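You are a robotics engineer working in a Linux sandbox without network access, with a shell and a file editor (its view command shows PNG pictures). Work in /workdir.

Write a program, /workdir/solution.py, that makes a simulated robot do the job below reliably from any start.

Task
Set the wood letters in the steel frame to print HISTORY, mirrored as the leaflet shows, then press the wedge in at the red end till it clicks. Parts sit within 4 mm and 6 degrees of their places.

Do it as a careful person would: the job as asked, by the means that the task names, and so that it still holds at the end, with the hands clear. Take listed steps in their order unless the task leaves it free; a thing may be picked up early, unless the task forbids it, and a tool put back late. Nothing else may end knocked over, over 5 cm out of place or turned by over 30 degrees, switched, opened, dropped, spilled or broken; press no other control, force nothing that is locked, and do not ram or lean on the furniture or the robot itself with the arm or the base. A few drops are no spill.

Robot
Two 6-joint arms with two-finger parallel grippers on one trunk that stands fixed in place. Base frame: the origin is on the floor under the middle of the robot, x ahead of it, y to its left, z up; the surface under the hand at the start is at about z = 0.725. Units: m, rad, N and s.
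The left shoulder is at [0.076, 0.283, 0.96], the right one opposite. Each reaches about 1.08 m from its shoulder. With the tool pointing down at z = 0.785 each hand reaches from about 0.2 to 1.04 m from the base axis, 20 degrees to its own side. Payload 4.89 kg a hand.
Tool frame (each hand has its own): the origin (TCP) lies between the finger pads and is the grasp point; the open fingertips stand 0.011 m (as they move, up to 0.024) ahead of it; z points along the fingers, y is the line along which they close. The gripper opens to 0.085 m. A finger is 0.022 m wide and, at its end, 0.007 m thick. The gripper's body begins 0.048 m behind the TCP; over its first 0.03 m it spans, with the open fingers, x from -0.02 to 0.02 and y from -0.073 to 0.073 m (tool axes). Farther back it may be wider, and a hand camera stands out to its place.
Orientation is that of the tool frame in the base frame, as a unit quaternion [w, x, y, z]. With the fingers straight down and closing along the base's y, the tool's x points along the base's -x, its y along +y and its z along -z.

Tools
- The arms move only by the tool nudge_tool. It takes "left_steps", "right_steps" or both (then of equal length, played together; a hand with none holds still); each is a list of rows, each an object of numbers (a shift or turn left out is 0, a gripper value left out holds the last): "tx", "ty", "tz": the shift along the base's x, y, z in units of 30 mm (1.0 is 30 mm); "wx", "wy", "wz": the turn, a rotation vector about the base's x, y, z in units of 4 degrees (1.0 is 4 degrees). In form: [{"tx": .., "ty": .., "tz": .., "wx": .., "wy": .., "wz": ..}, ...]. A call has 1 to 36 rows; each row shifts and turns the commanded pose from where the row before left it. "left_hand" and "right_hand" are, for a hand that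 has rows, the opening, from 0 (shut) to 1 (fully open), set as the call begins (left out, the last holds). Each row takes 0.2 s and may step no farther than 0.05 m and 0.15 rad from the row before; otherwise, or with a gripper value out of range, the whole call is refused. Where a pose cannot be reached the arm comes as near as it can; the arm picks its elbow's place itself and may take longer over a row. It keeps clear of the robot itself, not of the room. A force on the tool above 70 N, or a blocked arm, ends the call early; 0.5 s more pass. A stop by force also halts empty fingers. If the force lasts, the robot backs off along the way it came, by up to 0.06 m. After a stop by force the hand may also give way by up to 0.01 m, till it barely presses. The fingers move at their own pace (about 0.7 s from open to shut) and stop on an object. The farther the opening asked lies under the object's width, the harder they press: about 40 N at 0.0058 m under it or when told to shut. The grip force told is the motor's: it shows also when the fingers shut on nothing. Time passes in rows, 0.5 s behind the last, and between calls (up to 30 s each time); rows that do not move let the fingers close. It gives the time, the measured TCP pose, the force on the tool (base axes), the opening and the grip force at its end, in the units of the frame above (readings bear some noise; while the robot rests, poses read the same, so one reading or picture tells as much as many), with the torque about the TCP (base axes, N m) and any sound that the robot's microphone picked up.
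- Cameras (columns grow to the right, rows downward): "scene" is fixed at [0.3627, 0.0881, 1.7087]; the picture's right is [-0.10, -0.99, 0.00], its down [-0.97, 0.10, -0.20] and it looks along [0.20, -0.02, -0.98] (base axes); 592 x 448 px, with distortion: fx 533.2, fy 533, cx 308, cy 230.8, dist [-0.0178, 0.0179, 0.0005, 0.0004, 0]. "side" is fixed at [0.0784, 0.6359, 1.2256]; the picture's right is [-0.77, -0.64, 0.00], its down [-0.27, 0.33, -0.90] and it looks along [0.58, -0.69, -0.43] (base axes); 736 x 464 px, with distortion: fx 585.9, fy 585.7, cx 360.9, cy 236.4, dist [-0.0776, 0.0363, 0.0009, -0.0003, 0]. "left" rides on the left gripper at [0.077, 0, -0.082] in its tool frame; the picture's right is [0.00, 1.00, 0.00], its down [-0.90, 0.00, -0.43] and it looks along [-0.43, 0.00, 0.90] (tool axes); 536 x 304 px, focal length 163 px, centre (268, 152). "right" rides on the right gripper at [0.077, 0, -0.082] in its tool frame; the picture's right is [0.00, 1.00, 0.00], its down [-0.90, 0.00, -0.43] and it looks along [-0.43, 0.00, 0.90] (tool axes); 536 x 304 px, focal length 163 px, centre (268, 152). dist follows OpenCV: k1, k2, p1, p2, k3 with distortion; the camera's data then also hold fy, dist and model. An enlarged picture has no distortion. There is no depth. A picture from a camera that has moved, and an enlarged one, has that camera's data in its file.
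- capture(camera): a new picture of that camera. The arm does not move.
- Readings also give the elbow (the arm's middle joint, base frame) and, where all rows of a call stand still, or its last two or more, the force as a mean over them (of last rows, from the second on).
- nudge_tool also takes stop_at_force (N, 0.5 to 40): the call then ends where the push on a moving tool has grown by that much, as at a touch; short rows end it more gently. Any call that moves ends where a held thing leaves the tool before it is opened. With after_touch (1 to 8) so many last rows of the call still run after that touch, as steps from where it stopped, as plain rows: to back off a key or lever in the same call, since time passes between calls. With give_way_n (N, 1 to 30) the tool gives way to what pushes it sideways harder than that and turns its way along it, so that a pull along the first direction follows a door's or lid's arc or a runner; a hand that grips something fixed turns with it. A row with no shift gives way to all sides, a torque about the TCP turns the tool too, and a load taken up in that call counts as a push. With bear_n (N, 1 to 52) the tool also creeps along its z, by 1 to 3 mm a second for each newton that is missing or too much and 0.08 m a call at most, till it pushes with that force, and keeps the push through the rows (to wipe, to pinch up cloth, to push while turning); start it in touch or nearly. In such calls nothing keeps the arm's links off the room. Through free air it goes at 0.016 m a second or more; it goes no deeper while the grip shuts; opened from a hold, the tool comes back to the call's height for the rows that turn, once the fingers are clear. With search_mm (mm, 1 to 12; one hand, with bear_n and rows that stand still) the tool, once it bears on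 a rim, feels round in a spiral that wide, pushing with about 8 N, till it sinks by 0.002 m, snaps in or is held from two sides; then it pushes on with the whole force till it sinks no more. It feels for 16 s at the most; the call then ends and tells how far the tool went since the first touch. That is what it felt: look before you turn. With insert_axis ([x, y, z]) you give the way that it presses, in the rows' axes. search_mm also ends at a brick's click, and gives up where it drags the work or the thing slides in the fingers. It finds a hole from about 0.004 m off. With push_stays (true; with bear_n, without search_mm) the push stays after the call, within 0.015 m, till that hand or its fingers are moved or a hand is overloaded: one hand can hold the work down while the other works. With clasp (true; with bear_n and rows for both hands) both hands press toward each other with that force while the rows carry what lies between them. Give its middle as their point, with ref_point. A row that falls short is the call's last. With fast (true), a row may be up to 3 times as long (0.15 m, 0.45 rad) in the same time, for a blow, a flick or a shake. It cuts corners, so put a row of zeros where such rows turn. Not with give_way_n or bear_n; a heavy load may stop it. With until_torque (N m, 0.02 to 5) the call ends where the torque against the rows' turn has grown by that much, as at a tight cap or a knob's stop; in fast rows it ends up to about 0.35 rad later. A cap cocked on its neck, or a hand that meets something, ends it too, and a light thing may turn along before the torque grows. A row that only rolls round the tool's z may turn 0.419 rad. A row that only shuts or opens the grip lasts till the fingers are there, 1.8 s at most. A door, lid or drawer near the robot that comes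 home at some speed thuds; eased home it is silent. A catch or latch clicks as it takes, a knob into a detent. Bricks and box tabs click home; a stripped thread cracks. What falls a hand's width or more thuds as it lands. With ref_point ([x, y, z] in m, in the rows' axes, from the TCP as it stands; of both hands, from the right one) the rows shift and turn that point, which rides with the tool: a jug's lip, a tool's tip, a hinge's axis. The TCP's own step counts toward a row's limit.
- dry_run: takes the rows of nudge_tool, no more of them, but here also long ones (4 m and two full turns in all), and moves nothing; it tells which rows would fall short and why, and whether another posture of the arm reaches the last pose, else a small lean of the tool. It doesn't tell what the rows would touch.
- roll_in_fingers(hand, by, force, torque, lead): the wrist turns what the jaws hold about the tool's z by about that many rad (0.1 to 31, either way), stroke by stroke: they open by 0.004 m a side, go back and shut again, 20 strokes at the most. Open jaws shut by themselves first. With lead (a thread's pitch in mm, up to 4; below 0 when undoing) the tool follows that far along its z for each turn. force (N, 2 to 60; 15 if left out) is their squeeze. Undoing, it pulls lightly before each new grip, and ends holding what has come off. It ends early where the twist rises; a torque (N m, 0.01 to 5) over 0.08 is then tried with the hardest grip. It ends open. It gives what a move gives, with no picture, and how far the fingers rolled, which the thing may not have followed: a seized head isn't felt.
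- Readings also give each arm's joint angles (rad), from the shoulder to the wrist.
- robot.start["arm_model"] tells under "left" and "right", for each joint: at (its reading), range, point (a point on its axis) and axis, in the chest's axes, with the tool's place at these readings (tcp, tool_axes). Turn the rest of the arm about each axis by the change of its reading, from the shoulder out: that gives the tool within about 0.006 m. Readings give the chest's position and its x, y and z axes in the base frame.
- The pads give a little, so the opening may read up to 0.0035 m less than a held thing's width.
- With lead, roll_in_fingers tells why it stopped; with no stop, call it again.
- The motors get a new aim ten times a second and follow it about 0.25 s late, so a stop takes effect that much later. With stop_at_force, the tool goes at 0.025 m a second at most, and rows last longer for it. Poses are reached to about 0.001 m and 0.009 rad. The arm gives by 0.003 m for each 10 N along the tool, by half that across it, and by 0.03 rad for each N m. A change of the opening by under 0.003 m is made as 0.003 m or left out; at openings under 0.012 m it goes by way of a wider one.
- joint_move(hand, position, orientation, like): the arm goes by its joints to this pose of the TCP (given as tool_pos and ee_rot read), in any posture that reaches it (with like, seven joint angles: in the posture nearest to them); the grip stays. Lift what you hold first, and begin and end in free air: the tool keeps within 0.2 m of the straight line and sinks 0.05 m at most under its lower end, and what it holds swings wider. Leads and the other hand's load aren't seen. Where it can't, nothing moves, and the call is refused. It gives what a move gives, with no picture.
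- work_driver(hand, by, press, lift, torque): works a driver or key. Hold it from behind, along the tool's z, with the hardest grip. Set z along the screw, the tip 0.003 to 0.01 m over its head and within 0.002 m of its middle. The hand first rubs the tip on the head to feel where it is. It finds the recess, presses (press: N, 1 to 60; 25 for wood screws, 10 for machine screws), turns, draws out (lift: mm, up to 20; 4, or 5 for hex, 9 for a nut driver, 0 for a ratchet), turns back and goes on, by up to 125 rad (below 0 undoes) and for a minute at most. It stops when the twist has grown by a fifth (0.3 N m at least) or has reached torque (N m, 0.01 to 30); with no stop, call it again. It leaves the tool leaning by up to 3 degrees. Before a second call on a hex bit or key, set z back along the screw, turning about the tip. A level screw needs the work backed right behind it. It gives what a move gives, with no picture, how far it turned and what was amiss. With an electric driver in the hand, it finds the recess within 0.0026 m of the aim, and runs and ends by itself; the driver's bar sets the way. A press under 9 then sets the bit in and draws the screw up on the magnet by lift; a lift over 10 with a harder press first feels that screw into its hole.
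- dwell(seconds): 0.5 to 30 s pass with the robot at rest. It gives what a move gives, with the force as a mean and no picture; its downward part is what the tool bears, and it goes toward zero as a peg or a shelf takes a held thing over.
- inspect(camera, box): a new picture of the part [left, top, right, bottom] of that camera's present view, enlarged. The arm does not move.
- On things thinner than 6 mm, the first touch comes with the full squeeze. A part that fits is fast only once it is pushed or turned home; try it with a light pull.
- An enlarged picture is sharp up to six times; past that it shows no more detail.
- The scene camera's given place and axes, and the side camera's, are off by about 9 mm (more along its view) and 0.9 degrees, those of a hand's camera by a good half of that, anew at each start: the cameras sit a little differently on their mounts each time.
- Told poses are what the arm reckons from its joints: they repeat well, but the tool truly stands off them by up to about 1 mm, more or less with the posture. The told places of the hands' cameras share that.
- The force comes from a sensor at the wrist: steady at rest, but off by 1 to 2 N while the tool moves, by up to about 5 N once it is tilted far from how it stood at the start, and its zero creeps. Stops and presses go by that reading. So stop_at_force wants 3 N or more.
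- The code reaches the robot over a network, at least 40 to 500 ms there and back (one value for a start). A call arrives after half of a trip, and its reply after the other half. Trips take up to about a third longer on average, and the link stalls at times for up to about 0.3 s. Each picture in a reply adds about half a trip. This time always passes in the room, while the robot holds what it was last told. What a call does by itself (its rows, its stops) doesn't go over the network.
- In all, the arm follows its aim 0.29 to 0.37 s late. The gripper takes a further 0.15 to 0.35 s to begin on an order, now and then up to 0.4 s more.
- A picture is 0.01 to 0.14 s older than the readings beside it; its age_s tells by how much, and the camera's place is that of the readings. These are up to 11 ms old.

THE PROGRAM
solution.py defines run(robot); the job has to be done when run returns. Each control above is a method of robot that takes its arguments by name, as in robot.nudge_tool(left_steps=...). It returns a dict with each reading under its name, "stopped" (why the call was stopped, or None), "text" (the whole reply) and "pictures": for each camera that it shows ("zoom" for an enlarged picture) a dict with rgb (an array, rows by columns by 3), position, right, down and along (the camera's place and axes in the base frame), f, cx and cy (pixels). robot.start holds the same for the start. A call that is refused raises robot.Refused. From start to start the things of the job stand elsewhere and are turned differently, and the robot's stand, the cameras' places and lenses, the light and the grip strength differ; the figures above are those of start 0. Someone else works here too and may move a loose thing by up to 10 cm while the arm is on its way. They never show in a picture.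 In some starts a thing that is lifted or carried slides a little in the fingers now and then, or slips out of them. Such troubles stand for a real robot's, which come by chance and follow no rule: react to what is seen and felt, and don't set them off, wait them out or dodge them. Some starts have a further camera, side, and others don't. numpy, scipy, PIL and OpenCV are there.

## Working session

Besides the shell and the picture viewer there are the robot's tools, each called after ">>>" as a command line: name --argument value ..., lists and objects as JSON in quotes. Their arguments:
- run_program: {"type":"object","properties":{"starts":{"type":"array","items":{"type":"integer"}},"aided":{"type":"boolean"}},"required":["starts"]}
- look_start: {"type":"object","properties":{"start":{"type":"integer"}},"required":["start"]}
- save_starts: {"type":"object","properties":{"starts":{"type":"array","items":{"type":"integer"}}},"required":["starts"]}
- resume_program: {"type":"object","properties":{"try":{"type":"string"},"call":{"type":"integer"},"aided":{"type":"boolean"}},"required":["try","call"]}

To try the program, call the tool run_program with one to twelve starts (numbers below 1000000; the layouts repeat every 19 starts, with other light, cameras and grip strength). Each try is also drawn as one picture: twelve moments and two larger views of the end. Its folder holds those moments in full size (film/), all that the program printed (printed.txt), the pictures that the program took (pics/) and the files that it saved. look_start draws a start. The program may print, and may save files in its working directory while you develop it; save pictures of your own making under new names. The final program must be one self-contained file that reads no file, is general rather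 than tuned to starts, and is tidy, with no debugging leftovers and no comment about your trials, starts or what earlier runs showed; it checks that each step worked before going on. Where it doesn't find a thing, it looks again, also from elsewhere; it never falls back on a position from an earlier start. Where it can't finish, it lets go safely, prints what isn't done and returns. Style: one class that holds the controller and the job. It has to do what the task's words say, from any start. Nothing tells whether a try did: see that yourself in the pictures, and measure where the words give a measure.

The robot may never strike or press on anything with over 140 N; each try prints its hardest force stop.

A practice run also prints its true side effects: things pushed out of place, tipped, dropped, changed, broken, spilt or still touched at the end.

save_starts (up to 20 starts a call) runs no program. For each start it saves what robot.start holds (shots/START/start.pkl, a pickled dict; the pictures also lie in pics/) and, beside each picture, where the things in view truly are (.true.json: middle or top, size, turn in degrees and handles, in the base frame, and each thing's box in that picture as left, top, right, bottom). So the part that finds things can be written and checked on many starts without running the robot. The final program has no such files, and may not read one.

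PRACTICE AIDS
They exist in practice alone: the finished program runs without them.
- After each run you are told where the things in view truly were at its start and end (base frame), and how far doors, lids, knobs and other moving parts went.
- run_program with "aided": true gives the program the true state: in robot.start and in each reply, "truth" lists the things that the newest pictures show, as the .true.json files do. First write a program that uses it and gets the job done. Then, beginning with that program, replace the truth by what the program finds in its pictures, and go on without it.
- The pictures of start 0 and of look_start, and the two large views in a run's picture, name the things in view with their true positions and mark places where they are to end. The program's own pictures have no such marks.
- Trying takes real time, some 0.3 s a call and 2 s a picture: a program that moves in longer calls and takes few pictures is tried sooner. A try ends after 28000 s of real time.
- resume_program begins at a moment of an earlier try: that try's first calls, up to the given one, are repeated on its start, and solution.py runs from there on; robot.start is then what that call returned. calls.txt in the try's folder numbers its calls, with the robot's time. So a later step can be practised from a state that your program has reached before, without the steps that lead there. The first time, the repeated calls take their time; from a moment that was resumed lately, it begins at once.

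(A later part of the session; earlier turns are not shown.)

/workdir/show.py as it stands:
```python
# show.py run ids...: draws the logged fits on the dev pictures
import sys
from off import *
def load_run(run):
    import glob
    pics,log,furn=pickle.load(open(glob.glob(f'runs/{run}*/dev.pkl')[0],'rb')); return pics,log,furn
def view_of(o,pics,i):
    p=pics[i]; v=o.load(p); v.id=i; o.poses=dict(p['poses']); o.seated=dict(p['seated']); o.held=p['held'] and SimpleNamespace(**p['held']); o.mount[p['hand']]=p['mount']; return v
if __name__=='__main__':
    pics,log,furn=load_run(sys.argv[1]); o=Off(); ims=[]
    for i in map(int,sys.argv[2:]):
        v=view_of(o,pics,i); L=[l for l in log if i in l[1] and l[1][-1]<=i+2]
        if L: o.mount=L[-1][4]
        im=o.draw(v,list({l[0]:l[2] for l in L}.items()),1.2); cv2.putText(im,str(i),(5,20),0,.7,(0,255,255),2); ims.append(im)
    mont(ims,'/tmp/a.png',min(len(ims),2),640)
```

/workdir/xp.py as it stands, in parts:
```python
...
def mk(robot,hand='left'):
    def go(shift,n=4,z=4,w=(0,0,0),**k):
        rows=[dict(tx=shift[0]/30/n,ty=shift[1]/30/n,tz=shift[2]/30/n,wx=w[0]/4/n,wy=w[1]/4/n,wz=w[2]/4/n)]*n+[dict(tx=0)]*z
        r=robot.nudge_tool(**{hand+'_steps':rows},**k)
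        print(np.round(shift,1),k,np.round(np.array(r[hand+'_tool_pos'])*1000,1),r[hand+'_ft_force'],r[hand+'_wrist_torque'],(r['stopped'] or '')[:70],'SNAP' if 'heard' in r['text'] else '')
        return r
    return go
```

```bash
cd /workdir; sed -n 176,352p runs/023_start20/log.txt | grep -v "grip change\|search(0..s) [IS] " | cut -c1-150 | sed 's/(right hand): the force on.*//'
```

```text
  #132 t=270 r x13 {} -> [399.6, -480.7, 950.0] F[0.3, 0.1, 0.0] w85.2 
  #133 t=273 l x13 {'left_hand': 1.0} -> [553.1, 40.8, 814.7] F[-0.4, 0.4, -0.9] w85.2 
  #135 t=278 l x19 {'left_hand': 1.0} -> [553.3, 41.1, 815.0] F[-0.4, 0.4, -0.1] w85.2 
    search(0.9s) frame v[44, 45] 0.65 [552.2  41.9 730.4] yaw -90.2 up [-0.003 -0.     1.   ]
  #137 t=284 l x19 {'left_hand': 1.0} -> [550.6, -36.5, 824.7] F[-0.4, 0.0, -1.1] w85.2 
    fit frame v[46] 0.58 [552.6  41.9 730.4] yaw -90.0 up [-0.003 -0.     1.   ]
    search(0.0s) H v[46] 0.73 [553.7 -49.7 742. ] yaw -90.1 up [-0.005 -0.008  1.   ]
    seat H True [ 0.3  1.2 -2.4] [-0.4  0.1 -0.1]
    seat I True [-1.1  3.1 -4.9] [ 1.7  1.4 -0.5]
PICK S right merit 4.1 opening 54 width 40 
  #139 t=288 l x14 {} -> [398.9, 479.6, 950.4] F[0.0, -0.2, -1.0] w85.2 
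  #140 t=292 r x13 {'right_hand': 0.635} -> [417.2, -1.6, 815.0] F[0.3, -0.2, 0.0] w54.5 
    fit S v[47] 0.83 [ 4.193e+02 -5.000e-01  7.332e+02] yaw 30.5 up [0.004 0.013 1.   ]
    fit S v[43, 47] 0.83 [ 4.192e+02 -5.000e-01  7.333e+02] yaw 30.6 up [0.003 0.014 1.   ]
  #142 t=296 r x13 {'stop_at_force': 8} -> [417.6, -0.6, 757.1] F[0.1, 0.1, 0.0] w54.5 
  #143 t=298 r x1 {'right_hand': 0.0} -> [417.7, -0.6, 757.4] F[0.3, 0.0, 0.4] w40.1 
  #144 t=300 r x4 {} -> [418.7, -1.0, 815.4] F[0.5, -0.2, -0.6] w40.1 
  #145 t=304 r x15 {} -> [552.0, -56.5, 815.1] F[-0.4, 0.4, 0.1] w40.1 
    fit frame v[48] 0.52 [552.8  41.9 730.4] yaw -89.9 up [-0.003 -0.     1.   ]
    seat I True [-1.3 -0.1 -0.7] [ 1.4  5.1 -0. ]
  #147 t=306 r x4 {} -> [553.3, 2.5, 800.6] F[0.5, -0.5, 0.3] w40.1 
  #148 t=308 r x8 {'stop_at_force': 14} -> [552.9, 2.1, 779.8] F[-0.4, 0.0, 0.6] w40.1 stopped in row 8 
  #149 t=309 r x3 {} -> [553.3, -55.7, 815.5] F[0.2, 0.2, 0.0] w40.1 
    fit frame v[49] 0.50 [552.9  41.9 730.4] yaw -89.9 up [-0.003 -0.     1.   ]
    seat I True [-0.3  0.  -1.2] [ 1.7  1.  -0.2]
  #151 t=311 r x3 {} -> [553.8, 2.2, 804.8] F[0.1, -0.2, 0.4] w40.1 
  #152 t=314 r x8 {'stop_at_force': 14} -> [553.0, 2.6, 779.8] F[-0.3, -0.4, 0.5] w40.1 stopped in row 8 
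  #153 t=315 r x3 {} -> [554.3, -57.4, 815.1] F[0.5, 0.7, 0.0] w40.1 
    fit frame v[50] 0.48 [552.9  41.9 730.4] yaw -89.9 up [-0.003 -0.     1.   ]
    seat I True [-0.5  0.  -1.4] [1.6 2.3 0.3]
  #155 t=318 r x4 {} -> [553.0, 3.3, 804.6] F[1.0, -0.5, -0.1] w40.1 
  #156 t=320 r x8 {'stop_at_force': 14} -> [553.2, 3.4, 780.1] F[-0.5, 0.7, 1.2] w40.1 stopped in row 8 
  #157 t=322 r x3 {} -> [553.2, -56.6, 815.2] F[0.5, 0.7, 0.4] w40.1 
    fit frame v[51] 0.48 [553.   41.9 730.4] yaw -90.0 up [-0.003 -0.     1.   ]
    seat I True [-0.1 -0.  -0.9] [1.8 0.5 0.1]
  #159 t=324 r x4 {} -> [553.8, 2.7, 804.4] F[0.6, -0.3, -0.1] w40.1 
  #160 t=327 r x8 {'stop_at_force': 14} -> [553.1, 2.8, 779.7] F[-0.4, 0.2, 0.3] w40.1 stopped in row 8 
  #161 t=328 r x3 {} -> [553.0, -56.8, 815.4] F[-0.3, 0.6, -0.1] w40.1 
    fit frame v[52] 0.47 [553.   41.9 730.4] yaw -90.0 up [-0.003 -0.     1.   ]
    seat I True [-0.2 -0.  -0.7] [1.7 0.  0.3]
  #163 t=330 r x4 {} -> [554.0, 3.1, 805.2] F[0.2, 0.2, 0.2] w40.1 
  #164 t=333 r x8 {'stop_at_force': 14} -> [553.1, 4.5, 779.7] F[-0.2, -0.2, 0.8] w40.1 stopped in row 8 
  #165 t=335 r x3 {} -> [554.4, -57.4, 814.6] F[0.5, 0.2, 0.1] w40.1 
    fit frame v[53] 0.47 [553.1  41.9 730.4] yaw -90.0 up [-0.003 -0.     1.   ]
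    seat I True [-0.4  0.  -1.2] [ 1.8  0.7 -0.3]
  #167 t=337 r x4 {} -> [553.4, 3.3, 804.3] F[0.9, -0.1, -0.7] w40.1 
  #168 t=340 r x8 {'stop_at_force': 14} -> [552.9, 4.1, 779.5] F[-0.2, 0.0, 0.5] w40.1 stopped in row 8 
  #169 t=343 r x12 {} -> [530.4, -30.9, 1010.4] F[0.4, 0.0, -1.3] w40.1 
  #171 t=346 r x7 {} -> [417.4, -1.1, 787.9] F[0.1, -0.2, 0.2] w40.1 
  #172 t=349 r x15 {'stop_at_force': 4} -> [417.4, -0.9, 761.4] F[0.5, -0.2, 0.3] w40.1 stopped in row 13 
  #173 t=351 r x1 {'right_hand': 0.612} -> [417.4, -0.9, 761.4] F[0.3, 0.3, 0.1] w51.6 
  #174 t=352 r x4 {} -> [415.4, -2.0, 815.2] F[0.5, 0.0, -1.0] w51.6 
  #175 t=354 r x1 {'right_hand': 1.0} -> [420.1, -0.1, 815.2] F[0.2, 0.1, -0.1] w85.2 
Trying again: S did not go into the slot.
  #177 t=358 r x13 {} -> [400.2, -479.8, 949.7] F[0.7, 0.2, 0.2] w85.2 
  #178 t=362 l x13 {'left_hand': 1.0} -> [552.5, 41.3, 815.4] F[-0.2, 0.5, -0.3] w85.2 
  #180 t=367 l x19 {'left_hand': 1.0} -> [552.7, 41.2, 815.6] F[-0.4, 0.5, -1.0] w85.2 
    search(0.5s) frame v[56, 57] 0.65 [552.4  42.4 730.2] yaw -90.1 up [-0. -0.  1.]
  #182 t=373 l x19 {'left_hand': 1.0} -> [552.6, -36.4, 824.4] F[-0.3, 0.6, -0.9] w85.2 
    fit frame v[58] 0.60 [552.8  42.4 730.2] yaw -90.1 up [-0. -0.  1.]
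    search(0.0s) H v[58] 0.75 [553.9 -49.5 741.9] yaw -89.9 up [-0.007 -0.008  1.   ]
    seat H True [ 0.6  1.3 -2.5] [-0.4  0.4  0.1]
    seat I True [-1.1  3.  -4.8] [ 1.6  1.5 -0.4]
PICK S right merit 4.1 opening 54 width 40 
  #184 t=377 l x14 {} -> [399.8, 480.0, 951.1] F[-0.3, -0.3, -1.0] w85.2 
  #185 t=380 r x13 {'right_hand': 0.635} -> [419.3, -0.9, 815.0] F[0.0, -0.5, 1.0] w54.5 
    fit S v[59] 0.84 [4.195e+02 6.000e-01 7.333e+02] yaw 30.7 up [-0.001  0.015  1.   ]
    fit S v[55, 59] 0.84 [4.195e+02 6.000e-01 7.331e+02] yaw 30.8 up [-0.     0.018  1.   ]
  #187 t=384 r x13 {'stop_at_force': 8} -> [420.3, -0.2, 757.5] F[0.7, -0.7, 0.6] w54.5 
  #188 t=387 r x1 {'right_hand': 0.0} -> [420.4, -0.2, 757.6] F[0.1, -0.4, 0.0] w40.1 
  #189 t=388 r x4 {} -> [419.2, -0.2, 816.0] F[0.8, -0.3, -0.6] w40.1 
  #190 t=391 r x15 {} -> [506.3, -37.2, 815.3] F[0.2, 0.2, 0.3] w10.8 stopped in row 10 (right hand): the held thing left the tool; the commanded pose
Trying again: S slipped out of the fingers.
  #191 t=394 r x10 {'right_hand': 1.0} -> [506.1, -37.1, 821.4] F[0.7, -0.2, 0.7] w85.2 
PICK S right merit 2.8 opening 50 width 40 
  #193 t=397 r x8 {'right_hand': 0.588} -> [486.6, -28.2, 815.4] F[0.6, -0.1, 0.3] w49.9 
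    fit S v[61] 0.82 [487.3 -28.7 739.5] yaw -31.6 up [-0.004  0.015  1.   ]
    fit S v[60, 61] 0.81 [487.  -28.6 740.1] yaw -31.7 up [-0.004  0.003  1.   ]
  #195 t=401 r x12 {'stop_at_force': 8} -> [486.3, -28.2, 764.1] F[1.0, 0.3, 1.1] w49.9 
  #196 t=403 r x1 {'right_hand': 0.0} -> [486.3, -28.1, 764.4] F[1.1, 0.3, 1.3] w40.1 
  #197 t=404 r x4 {} -> [486.1, -28.4, 815.2] F[1.0, 0.4, -0.4] w40.1 
  #198 t=407 r x8 {} -> [552.1, -56.6, 814.8] F[0.6, 0.3, -0.4] w40.1 
    fit frame v[62] 0.54 [552.9  42.4 730.2] yaw -89.9 up [-0. -0.  1.]
    seat I True [-1.4 -0.3 -0.6] [-0.2  5.7 -0.5]
  #200 t=409 r x4 {} -> [553.2, 3.1, 801.9] F[0.9, -0.6, 0.0] w40.1 
  #201 t=412 r x8 {'stop_at_force': 14} -> [553.2, 3.1, 777.0] F[0.3, -0.5, 1.6] w40.1 stopped in row 8 
  #202 t=413 r x3 {} -> [554.1, -56.0, 815.4] F[0.7, -0.1, 0.5] w40.1 
    fit frame v[63] 0.51 [553.   42.4 730.2] yaw -89.9 up [-0. -0.  1.]
    seat I True [-0.1  0.1 -1.4] [1.9 2.2 0. ]
  #204 t=416 r x3 {} -> [553.8, 2.5, 801.3] F[0.8, -0.1, 0.2] w40.1 
  #205 t=418 r x8 {'stop_at_force': 14} -> [553.1, 2.5, 777.2] F[0.4, -0.3, 0.9] w40.1 stopped in row 8 
  #206 t=420 r x3 {} -> [554.7, -57.0, 814.8] F[0.6, -0.2, 0.1] w40.1 
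    fit frame v[64] 0.49 [553.2  42.4 730.2] yaw -89.9 up [-0. -0.  1.]
    seat I True [-0.1 -0.  -1.2] [1.4 1.9 0.1]
  #208 t=422 r x4 {} -> [554.1, 2.8, 800.9] F[0.3, -0.7, 0.3] w40.1 
  #209 t=425 r x8 {'stop_at_force': 14} -> [553.6, 2.5, 777.4] F[-0.4, 0.1, 0.9] w40.1 stopped in row 8 
  #210 t=426 r x3 {} -> [553.7, -56.7, 814.9] F[0.4, -0.3, -0.2] w40.1 
    fit frame v[65] 0.48 [553.3  42.4 730.2] yaw -90.0 up [-0. -0.  1.]
    seat I True [-1.  -0.5 -0.7] [-0.2  5.7 -0.5]
  #212 t=428 r x4 {} -> [554.2, 3.6, 801.6] F[0.7, -0.5, 0.8] w40.1 
  #213 t=431 r x8 {'stop_at_force': 14} -> [554.0, 3.7, 777.6] F[1.3, 0.0, 0.9] w40.1 stopped in row 8 
  #214 t=433 r x3 {} -> [553.3, -56.1, 814.8] F[1.4, 0.3, 0.3] w40.1 
    fit frame v[66] 0.52 [553.2  42.4 730.2] yaw -90.0 up [-0. -0.  1.]
    seat I True [ 0.1 -0.1 -0.9] [1.3 0.8 0. ]
  #216 t=435 r x4 {} -> [555.0, 4.0, 800.7] F[0.7, -0.7, -0.1] w40.1 
  #217 t=438 r x8 {'stop_at_force': 14} -> [553.6, 3.4, 777.3] F[-0.4, -0.2, 1.2] w40.1 stopped in row 8 
  #218 t=439 r x3 {} -> [554.6, -56.9, 815.2] F[0.7, 0.1, 0.4] w40.1 
    fit frame v[67] 0.49 [553.3  42.4 730.2] yaw -90.1 up [-0. -0.  1.]
    seat I True [-0.2  0.3 -0.9] [ 2.1  0.6 -0. ]
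  #220 t=441 r x4 {} -> [552.9, 3.3, 801.3] F[1.0, -0.6, 0.8] w40.1 
  #221 t=444 r x8 {'stop_at_force': 14} -> [553.3, 3.3, 770.3] F[1.0, 0.2, 0.8] w40.1 
  #222 t=446 r x6 {'stop_at_force': 8} -> [552.9, -1.0, 770.2] F[-1.2, 1.3, 0.7] w40.1 
  #223 t=447 r x1 {'right_hand': 0.553} -> [553.0, -1.0, 770.2] F[0.5, 0.9, 0.8] w46.8 
  #224 t=448 r x3 {} -> [553.4, 0.3, 814.6] F[0.4, -0.1, 0.4] w46.8 
    seat S True [ 0.9  0.3 -1.7] [2.1 0.3 2.2]
PICK T left merit 3.9 opening 54 width 40 
  #226 t=453 r x15 {} -> [400.3, -479.5, 949.3] F[1.3, -0.2, 0.8] w46.8 
  #227 t=456 l x11 {'left_hand': 0.635} -> [629.3, 137.3, 815.9] F[-0.3, 0.5, -0.6] w54.5 
    fit T v[69] 0.81 [628.8 139.4 738.3] yaw -143.7 up [ 0.014 -0.016  1.   ]
    fit T v[23, 69] 0.76 [628.3 139.  739.3] yaw -143.7 up [ 0.009 -0.013  1.   ]
  #229 t=460 l x12 {'stop_at_force': 8} -> [628.2, 138.4, 763.8] F[-0.3, -0.2, -0.1] w54.5 
  #230 t=462 l x1 {'left_hand': 0.0} -> [628.3, 138.4, 764.1] F[-0.1, 0.0, -0.1] w40.1 
  #231 t=464 l x4 {} -> [627.9, 139.7, 815.9] F[-0.2, 0.3, -1.1] w40.1 
  #232 t=466 l x7 {} -> [553.5, 27.4, 815.6] F[0.1, 0.4, -1.1] w40.1 
    search(0.1s) T v[70] 0.61 [554.5  29.1 790.5] yaw -90.2 up [-0.013  0.001  1.   ]
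    fit frame v[70] 0.52 [553.5  42.4 730.2] yaw -90.1 up [-0. -0.  1.]
    seat S True [-1.9 -0.5 -4.1] [-1.8  1.6  2. ]
  #234 t=468 l x1 {} -> [552.5, 23.7, 802.3] F[-0.1, 0.4, -0.2] w40.1 
  #235 t=470 l x8 {'stop_at_force': 14} -> [552.8, 23.4, 771.0] F[-0.6, -0.3, -0.4] w40.1 
  #236 t=472 l x4 {'stop_at_force': 8} -> [552.8, 21.6, 771.0] F[-0.9, 2.7, 0.4] w40.1 
  #237 t=473 l x1 {'left_hand': 0.553} -> [552.9, 21.4, 770.8] F[-0.3, 0.2, -0.3] w46.8 
  #238 t=475 l x3 {} -> [552.6, 21.2, 815.2] F[0.1, 0.4, -1.0] w46.8 
    search(0.0s) T v[71] 0.68 [552.6  23.1 742. ] yaw -90.0 up [-0.033 -0.023  0.999]
    seat T True [-0.3 -0.9 -2.5] [-1.3  1.9  0.2]
```

```bash
cd /workdir; cat xp.py; sed -n 100,106p runs/023_start20/calls.txt | cut -c1-300
```

```text
import numpy as np
def mk(robot,hand='left'):
    def go(shift,n=4,z=4,w=(0,0,0),**k):
        rows=[dict(tx=shift[0]/30/n,ty=shift[1]/30/n,tz=shift[2]/30/n,wx=w[0]/4/n,wy=w[1]/4/n,wz=w[2]/4/n)]*n+[dict(tx=0)]*z
        r=robot.nudge_tool(**{hand+'_steps':rows},**k)
        print(np.round(shift,1),k,np.round(np.array(r[hand+'_tool_pos'])*1000,1),r[hand+'_ft_force'],r[hand+'_wrist_torque'],(r['stopped'] or '')[:70],'SNAP' if 'heard' in r['text'] else '')
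        return r
    return go
100 213.7 s nudge_tool
101 214.0 s inspect
102 216.0 s nudge_tool
103 218.6 s nudge_tool
104 220.1 s nudge_tool
105 220.5 s inspect
106 222.4 s nudge_tool
```

```bash
cd /workdir; cat xp.py > solution.py; cat >> solution.py <<'E'
from scipy.spatial.transform import Rotation
def run(robot):
    go=mk(robot,'right')
    def st(r):
        w,x,y,z=r['right_ee_rot']; R=Rotation.from_quat([x,y,z,w]).as_matrix()
        print('   yaw',round(np.degrees(np.arctan2(R[1,0],R[0,0])),2),'z',np.round(np.degrees(R[:2,2]),2))
    def tr():
        r=robot.capture(camera='right')
        for t in r.get('truth',[]):
            if t['name'].endswith((' s',' i','frame')): print('   ',{k:v for k,v in t.items() if k!='box'})
    st(robot.start); tr()
    go((0,0,-21),n=7)
    for dx in (0,-0.7,-0.7,-0.7,-0.7,-0.7):
        go((dx,0,0),n=1)
        r=go((0,0,-7),n=7); st(r)
        if dx==0: tr()
        go((0,0,7),n=3)
E
```

```text
(no output)
```

>>> resume_program --try "023_start20" --call 102 --aided true

```text
start 20: the program ran to its end; ended at 263 s after 21 calls; force stops 0; side effects: wj type s is still touched; picture: runs/024_start20/film.png
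truly, at the start (base frame, m): steel type frame middle [0.552, 0.05, 0.738], turned -90.0 degrees; wood letter h middle [0.52, 0.23, 0.743], turned -84.0 degrees; wood letter i middle [0.548, -0.156, 0.743], turned 89.0 degrees; wood letter s middle [0.6, -0.2, 0.743], turned -95.0 degrees; wood letter t middle [0.628, 0.139, 0.743], turned -144.0 degrees; wood letter o middle [0.633, 0.328, 0.743], turned 43.0 degrees; wood letter r middle [0.544, 0.287, 0.743], turned 2.0 degrees; wood letter y middle [0.602, -0.132, 0.743], turned 180.0 degrees; red locking wedge middle [0.504, -0.185, 0.741], turned 175.0 degrees; stack of papers middle [0.865, -0.386, 0.973], turned -90.0 degrees; blue folder middle [0.865, -0.389, 0.986], turned -89.0 degrees; black folder middle [0.867, -0.384, 0.96], turned -90.0 degrees; stack of papers middle [0.865, -0.386, 0.947], turned -91.0 degrees; black folder middle [0.865, -0.385, 0.933], turned -91.0 degrees; stack of papers middle [0.863, -0.387, 0.885], turned -90.0 degrees; stack of papers middle [0.866, -0.388, 0.875], turned -91.0 degrees
truly, at the end (base frame, m): steel type frame middle [0.552, 0.05, 0.738], turned -90.0 degrees; wood letter h middle [0.552, -0.049, 0.747], turned -90.0 degrees; wood letter i middle [0.552, -0.024, 0.747], turned 90.0 degrees; wood letter s middle [0.551, 0.001, 0.758], turned 90.0 degrees; wood letter t middle [0.628, 0.139, 0.743], turned -144.0 degrees; wood letter o middle [0.633, 0.328, 0.743], turned 43.0 degrees; wood letter r middle [0.544, 0.287, 0.743], turned 2.0 degrees; wood letter y middle [0.602, -0.132, 0.743], turned 180.0 degrees; red locking wedge middle [0.504, -0.185, 0.741], turned 175.0 degrees; wood type board middle [0.56, 0.05, 0.728], turned -90.0 degrees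; wood type leaflet middle [0.843, -0.015, 0.858], turned -89.0 degrees; pocket diary middle [0.676, 0.47, 0.733], turned -90.0 degrees; mouse mat middle [0.4, 0.785, 0.726], turned -58.0 degrees; in tray middle [0.57, -0.412, 0.747], turned -90.0 degrees; disc player play key middle [0.881, 0.285, 0.765], slid to -0.0 (shut 0.0, open 0.002)
truly, parts that move: disc player play key slides from 0 (shut) to 2 (open) mm: -0 at the start, -0 to -0 on the way, -0 at the end; disc player lid turns from 0 (shut) to 75 (open) degrees: -0 at the start, -0 to -0 on the way, -0 at the end
   yaw 90.17 z [-0.24 -1.86]
    {'name': 'steel type frame', 'centre': [0.552, 0.05, 0.738], 'size': [0.263, 0.073, 0.014], 'yaw': -90.0, 'tilt': 0, 'foot_top_z': [0.731, 0.745]}
    {'name': 'wood letter i', 'centre': [0.553, -0.024, 0.747], 'size': [0.018, 0.04, 0.023], 'yaw': 90.0, 'tilt': 0, 'foot_top_z': [0.735, 0.758]}
    {'name': 'wood letter s', 'centre': [0.554, 0.001, 0.78], 'size': [0.024, 0.04, 0.023], 'yaw': 90.0, 'tilt': 2, 'foot_top_z': [0.768, 0.792]}
[  0   0 -21] {} [553.7   2.9 780.1] [0.5, -0.1, 0.6] [0.02, 0.07, 0.0]  
[0 0 0] {} [553.7   2.9 780.2] [-0.1, 0.2, 0.8] [-0.02, -0.02, 0.0]  
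[ 0  0 -7] {} [553.2   2.9 777.2] [-3.3, -2.3, 9.1] [0.18, -0.08, 0.0]  
   yaw 90.16 z [ 0.   -1.78]
    {'name': 'steel type frame', 'centre': [0.552, 0.05, 0.738], 'size': [0.263, 0.073, 0.014], 'yaw': -90.0, 'tilt': 0, 'foot_top_z': [0.731, 0.745]}
    {'name': 'wood letter i', 'centre': [0.553, -0.024, 0.747], 'size': [0.018, 0.04, 0.023], 'yaw': 90.0, 'tilt': 0, 'foot_top_z': [0.735, 0.758]}
    {'name': 'wood letter s', 'centre': [0.553, 0.001, 0.756], 'size': [0.024, 0.04, 0.023], 'yaw': 90.0, 'tilt': 2, 'foot_top_z': [0.744, 0.768]}
[0 0 7] {} [553.5   3.3 779.4] [-0.1, 0.1, -0.2] [-0.02, -0.01, -0.01]  
[-0.7  0.   0. ] {} [553.5   3.3 779.5] [0.4, 0.1, -0.3] [-0.02, 0.06, -0.01]  
[ 0  0 -7] {} [553.2   2.9 772.9] [0.1, -0.3, 0.5] [0.06, 0.0, 0.0]  
   yaw 90.17 z [-0.24 -1.86]
[0 0 7] {} [553.6   3.5 779.9] [0.3, -0.2, 0.2] [0.02, 0.02, -0.02]  
[-0.7  0.   0. ] {} [552.7   2.9 779.6] [0.9, 0.2, -0.3] [-0.03, 0.11, -0.03]  
[ 0  0 -7] {} [552.9   3.  773. ] [0.4, 0.5, 0.2] [-0.05, 0.04, 0.0]  
   yaw 90.17 z [-0.24 -1.86]
[0 0 7] {} [552.5   3.1 779.1] [0.5, 0.3, -0.3] [-0.03, 0.05, -0.03]  
[-0.7  0.   0. ] {} [551.6   2.7 780. ] [0.4, 0.2, -0.4] [-0.02, 0.05, -0.02]  
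[ 0  0 -7] {} [552.1   2.8 772.5] [0.2, -0.3, 0.4] [0.03, 0.01, 0.0]  
   yaw 90.17 z [-0.24 -1.86]
[0 0 7] {} [552.    2.7 779.5] [0.2, 0.5, -0.3] [-0.06, 0.02, -0.03]  
[-0.7  0.   0. ] {} [552.    2.7 779.5] [0.2, 0.2, -0.4] [-0.02, 0.02, -0.02]  
[ 0  0 -7] {} [551.7   2.9 773.3] [2.6, 0.4, 1.2] [0.01, -0.06, 0.01]  
   yaw 90.16 z [ 0.   -1.94]
[0 0 7] {} [550.8   2.9 779.4] [0.7, -0.1, -0.4] [0.02, 0.09, -0.03]  
[-0.7  0.   0. ] {} [550.8   2.9 779.4] [0.7, -0.1, -0.2] [0.01, 0.09, -0.03]  
[ 0  0 -7] {} [551.8   2.8 773. ] [3.2, -0.3, 1.3] [0.04, -0.06, 0.03]  
   yaw 90.16 z [ 0.   -1.94]
[0 0 7] {} [550.8   2.9 778.9] [0.2, 0.2, -0.2] [-0.03, 0.01, -0.01]
```

```bash
cd /workdir; tail -12 runs/024_start20/printed.txt; python show.py 023_start20 36 37 33 70
```

```text
[-0.7  0.   0. ] {} [551.6   2.7 780. ] [0.4, 0.2, -0.4] [-0.02, 0.05, -0.02]  
[ 0  0 -7] {} [552.1   2.8 772.5] [0.2, -0.3, 0.4] [0.03, 0.01, 0.0]  
   yaw 90.17 z [-0.24 -1.86]
[0 0 7] {} [552.    2.7 779.5] [0.2, 0.5, -0.3] [-0.06, 0.02, -0.03]  
[-0.7  0.   0. ] {} [552.    2.7 779.5] [0.2, 0.2, -0.4] [-0.02, 0.02, -0.02]  
[ 0  0 -7] {} [551.7   2.9 773.3] [2.6, 0.4, 1.2] [0.01, -0.06, 0.01]  
   yaw 90.16 z [ 0.   -1.94]
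[0 0 7] {} [550.8   2.9 779.4] [0.7, -0.1, -0.4] [0.02, 0.09, -0.03]  
[-0.7  0.   0. ] {} [550.8   2.9 779.4] [0.7, -0.1, -0.2] [0.01, 0.09, -0.03]  
[ 0  0 -7] {} [551.8   2.8 773. ] [3.2, -0.3, 1.3] [0.04, -0.06, 0.03]  
   yaw 90.16 z [ 0.   -1.94]
[0 0 7] {} [550.8   2.9 778.9] [0.2, 0.2, -0.2] [-0.03, 0.01, -0.01]  
```

View /tmp/a.png

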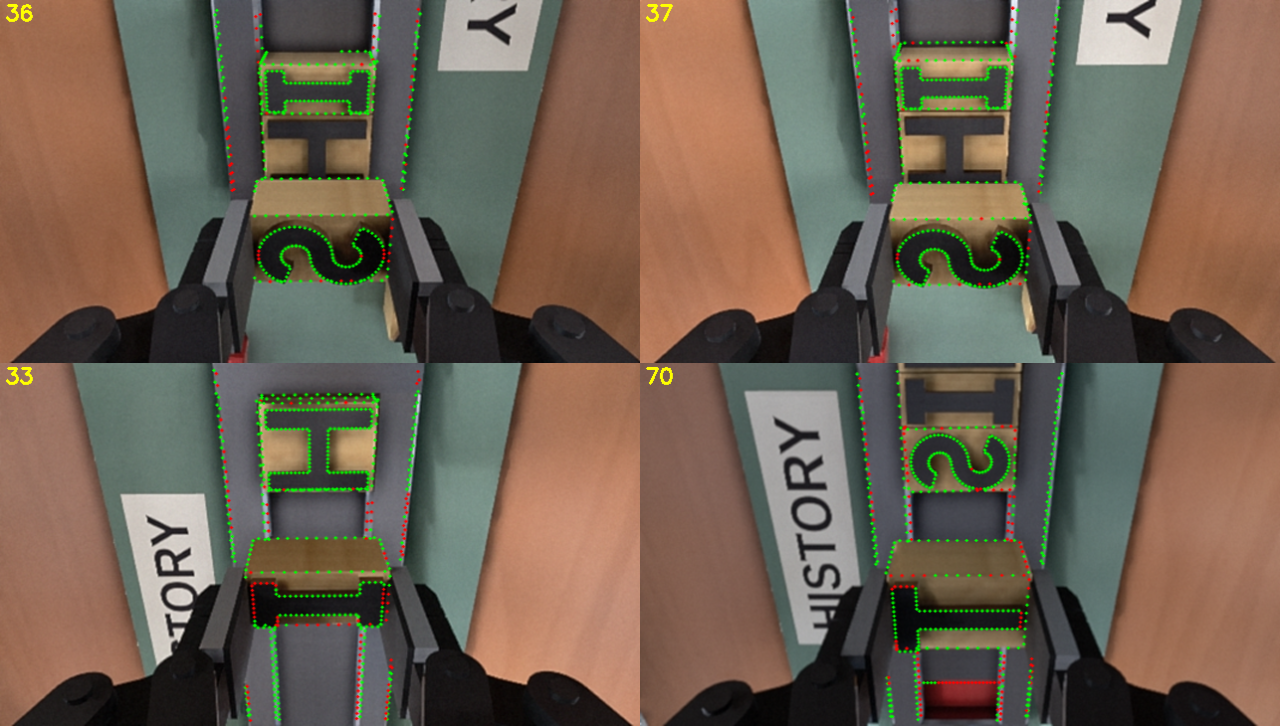

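```bash
cd /workdir; cat xp.py > solution.py; cat >> solution.py <<'E'
def run(robot):
    go=mk(robot,'right')
    def to(p,x,y,z):
        for _ in range(1):
            r=go((0,0,z-p[2]),n=4,z=1); p=np.array(r['right_tool_pos'])*1000
            r=go((x-p[0],y-p[1],0),n=1,z=1)
        return r
    r=robot.start
    for mode in ('give','search'):
        for x in (553.8,554.5,555.5,550.0):
            print('==',mode,x)
            r=to(np.array(r['right_tool_pos'])*1000,x,3,790); t=r['time']
            if mode=='give':
                r=go((0,0,-20),n=8,z=0,give_way_n=2,stop_at_force=14)
            else:
                r=go((0,0,-20),n=5,z=0,stop_at_force=6)
                r=go((0,0,0),n=1,z=3,bear_n=8,search_mm=3)
                print([l for l in r['text'].split('\n') if not l.startswith(('left_','right_','time','chest','truth'))])
            print('   took',round(r['time']-t,1))
    r=robot.capture(camera='right')
E
```

```text
(no output)
```

>>> resume_program --try "023_start20" --call 102

```text
start 20: the program ran to its end; ended at 280 s after 29 calls; force stops 0; side effects: wj type frame is still touched; wj type s is still touched; picture: runs/025_start20/film.png
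truly, at the start (base frame, m): steel type frame middle [0.552, 0.05, 0.738], turned -90.0 degrees; wood letter h middle [0.52, 0.23, 0.743], turned -84.0 degrees; wood letter i middle [0.548, -0.156, 0.743], turned 89.0 degrees; wood letter s middle [0.6, -0.2, 0.743], turned -95.0 degrees; wood letter t middle [0.628, 0.139, 0.743], turned -144.0 degrees; wood letter o middle [0.633, 0.328, 0.743], turned 43.0 degrees; wood letter r middle [0.544, 0.287, 0.743], turned 2.0 degrees; wood letter y middle [0.602, -0.132, 0.743], turned 180.0 degrees; red locking wedge middle [0.504, -0.185, 0.741], turned 175.0 degrees; stack of papers middle [0.865, -0.386, 0.973], turned -90.0 degrees; blue folder middle [0.865, -0.389, 0.986], turned -89.0 degrees; black folder middle [0.867, -0.384, 0.96], turned -90.0 degrees; stack of papers middle [0.865, -0.386, 0.947], turned -91.0 degrees; black folder middle [0.865, -0.385, 0.933], turned -91.0 degrees; stack of papers middle [0.863, -0.387, 0.885], turned -90.0 degrees; stack of papers middle [0.866, -0.388, 0.875], turned -91.0 degrees
truly, at the end (base frame, m): steel type frame middle [0.552, 0.05, 0.738], turned -90.0 degrees; wood letter h middle [0.553, -0.049, 0.747], turned -90.0 degrees; wood letter i middle [0.553, -0.024, 0.747], turned 90.0 degrees; wood letter s middle [0.552, 0.0, 0.747], turned 91.0 degrees; wood letter t middle [0.628, 0.139, 0.743], turned -144.0 degrees; wood letter o middle [0.633, 0.328, 0.743], turned 43.0 degrees; wood letter r middle [0.544, 0.287, 0.743], turned 2.0 degrees; wood letter y middle [0.602, -0.132, 0.743], turned 180.0 degrees; red locking wedge middle [0.504, -0.185, 0.741], turned 175.0 degrees; wood type board middle [0.56, 0.05, 0.728], turned -90.0 degrees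; wood type leaflet middle [0.843, -0.015, 0.858], turned -89.0 degrees; pocket diary middle [0.676, 0.47, 0.733], turned -90.0 degrees; computer mouse middle [0.415, 0.795, 0.746], turned -40.0 degrees; mouse mat middle [0.4, 0.785, 0.726], turned -58.0 degrees; in tray middle [0.57, -0.412, 0.747], turned -90.0 degrees; disc player play key middle [0.881, 0.285, 0.765], slid to -0.0 (shut 0.0, open 0.002)
truly, parts that move: disc player play key slides from 0 (shut) to 2 (open) mm: -0 at the start, -0 to -0 on the way, -0 at the end
', 'stopped in row 4 (right hand): it sank and bears again, or is held from two sides; the commanded pose is now the measured one']
   took 6.8
== search 554.5
[ 0.   0.  21.6] {} [552.3   1.2 789.6] [0.1, -0.4, 0.1] [0.1, 0.01, -0.01]  
[2.2 1.8 0. ] {} [555.    3.3 789.6] [0.2, 0.0, -0.1] [-0.02, 0.02, -0.01]  
[  0   0 -20] {'stop_at_force': 6} [554.8   3.3 777.9] [-0.4, 0.5, 1.1] [-0.06, 0.02, 0.0] stopped in row 5 (right hand): the force on the tool changed by as muc 
[0 0 0] {'bear_n': 8, 'search_mm': 3} [552.6   1.2 768.5] [-0.4, -0.5, 1.6] [0.06, 0.0, -0.01] stopped in row 4 (right hand): it sank and bears again, or is held fro 
["right joints allow a turn about the tool's z of: [0.873, -5.061]", 'the right tool went since the first touch: [-0.0021, -0.0021, -0.0094]', 'stopped in row 4 (right hand): it sank and bears again, or is held from two sides; the commanded pose is now the measured one']
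   took 6.9
== search 555.5
[ 0.   0.  21.5] {} [552.3   1.  789.7] [0.7, 0.1, -0.4] [-0.01, 0.1, 0.0]  
[3.2 2.  0. ] {} [555.7   3.7 789.6] [0.4, -0.2, -0.2] [0.03, 0.05, -0.01]  
[  0   0 -20] {'stop_at_force': 6} [555.3   3.4 778.3] [0.0, -0.1, 0.6] [0.03, 0.01, -0.01] stopped in row 5 (right hand): the force on the tool changed by as muc 
[0 0 0] {'bear_n': 8, 'search_mm': 3} [552.2   1.9 768.4] [0.2, -0.5, 1.6] [0.07, 0.01, 0.0] stopped in row 4 (right hand): it sank and bears again, or is held fro 
["right joints allow a turn about the tool's z of: [0.873, -5.061]", 'the right tool went since the first touch: [-0.0029, -0.0017, -0.0098]', 'stopped in row 4 (right hand): it sank and bears again, or is held from two sides; the commanded pose is now the measured one']
   took 8.7
== search 550.0
[ 0.   0.  21.6] {} [552.2   1.8 790. ] [0.1, 0.5, -0.5] [-0.05, 0.01, -0.01]  
[-2.2  1.2  0. ] {} [550.5   3.3 789.8] [0.1, 0.2, -0.6] [0.0, 0.02, -0.02]  
[  0   0 -20] {'stop_at_force': 6} [551.3   3.5 777.1] [3.0, 1.0, 1.2] [-0.02, -0.02, -0.06] stopped in row 5 (right hand): the force on the tool changed by as muc 
[0 0 0] {'bear_n': 8, 'search_mm': 3} [552.4   2.2 768.5] [1.2, -0.4, 1.4] [0.0, 0.07, -0.02] stopped in row 4 (right hand): it sank and bears again, or is held fro 
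["right joints allow a turn about the tool's z of: [0.873, -5.061]", 'the right tool went since the first touch: [0.0008, -0.0011, -0.0085]', 'stopped in row 4 (right hand): it sank and bears again, or is held from two sides; the commanded pose is now the measured one']
   took 6.1
```

```bash
cd /workdir; cut -c1-210 runs/025_start20/printed.txt | head -32
```

```text
== give 553.8
[  0.    0.  -11.3] {} [553.7   2.9 789.3] [0.6, -0.3, 0.7] [0.06, 0.08, -0.02]  
[0.1 0.1 0. ] {} [553.7   2.9 789.4] [0.3, -0.3, 0.4] [0.04, 0.03, -0.02]  
[  0   0 -20] {'give_way_n': 2, 'stop_at_force': 14} [553.1   2.9 776.9] [-0.3, 0.0, 0.8] [-0.03, 0.03, -0.02] stopped in row 8 (right hand): the force on the tool changed by as muc 
   took 2.5
== give 554.5
[ 0.   0.  13.1] {} [553.3   3.  790.3] [-0.5, 0.2, -0.3] [-0.03, -0.07, -0.01]  
[1.2 0.  0. ] {} [554.4   3.2 790.2] [0.3, -0.1, -0.7] [0.01, 0.02, -0.02]  
[  0   0 -20] {'give_way_n': 2, 'stop_at_force': 14} [555.4   3.  778.6] [-0.3, 0.0, 1.3] [-0.02, -0.04, 0.0] stopped in row 8 (right hand): the force on the tool changed by as muc 
   took 2.4
== give 555.5
[ 0.   0.  11.4] {} [555.9   3.1 789.7] [-0.1, 0.2, -0.2] [-0.06, -0.02, -0.04]  
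[-0.4 -0.1  0. ] {} [555.    2.7 789.6] [0.4, -0.4, -0.1] [0.03, 0.06, -0.02]  
[  0   0 -20] {'give_way_n': 2, 'stop_at_force': 14} [555.2   2.9 778.5] [0.3, 0.4, 2.2] [-0.05, 0.08, 0.0] stopped in row 8 (right hand): the force on the tool changed by as muc 
   took 2.3
== give 550.0
[ 0.   0.  11.5] {} [555.1   2.8 789.4] [0.7, -0.2, -0.3] [0.03, 0.09, -0.03]  
[-5.1  0.2  0. ] {} [550.3   3.7 790.5] [0.6, -0.3, 0.1] [0.05, 0.1, -0.01]  
[  0   0 -20] {'give_way_n': 2, 'stop_at_force': 14} [551.4   3.2 770.3] [2.9, 0.6, 0.6] [-0.02, -0.05, 0.03]  
   took 2.6
== search 553.8
[ 0.   0.  19.7] {} [549.7   3.7 789.8] [0.6, -0.1, -0.4] [0.02, 0.07, -0.02]  
[ 4.1 -0.7  0. ] {} [554.4   2.1 789.5] [0.1, 0.3, -0.6] [-0.05, 0.02, -0.01]  
[  0   0 -20] {'stop_at_force': 6} [554.1   2.2 778.4] [-0.1, 0.4, 0.2] [-0.02, 0.07, 0.01] stopped in row 5 (right hand): the force on the tool changed by as muc 
[0 0 0] {'bear_n': 8, 'search_mm': 3} [552.5   1.2 768.4] [0.2, -0.1, 1.0] [0.0, 0.02, -0.01] stopped in row 4 (right hand): it sank and bears again, or is held fro 
["right joints allow a turn about the tool's z of: [0.873, -5.061]", 'the right tool went since the first touch: [-0.0016, -0.0009, -0.0096]', 'stopped in row 4 (right hand): it sank and bears again, or is held
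   took 6.8
== search 554.5
[ 0.   0.  21.6] {} [552.3   1.2 789.6] [0.1, -0.4, 0.1] [0.1, 0.01, -0.01]  
[2.2 1.8 0. ] {} [555.    3.3 789.6] [0.2, 0.0, -0.1] [-0.02, 0.02, -0.01]  
[  0   0 -20] {'stop_at_force': 6} [554.8   3.3 777.9] [-0.4, 0.5, 1.1] [-0.06, 0.02, 0.0] stopped in row 5 (right hand): the force on the tool changed by as muc 
[0 0 0] {'bear_n': 8, 'search_mm': 3} [552.6   1.2 768.5] [-0.4, -0.5, 1.6] [0.06, 0.0, -0.01] stopped in row 4 (right hand): it sank and bears again, or is held fro 
```

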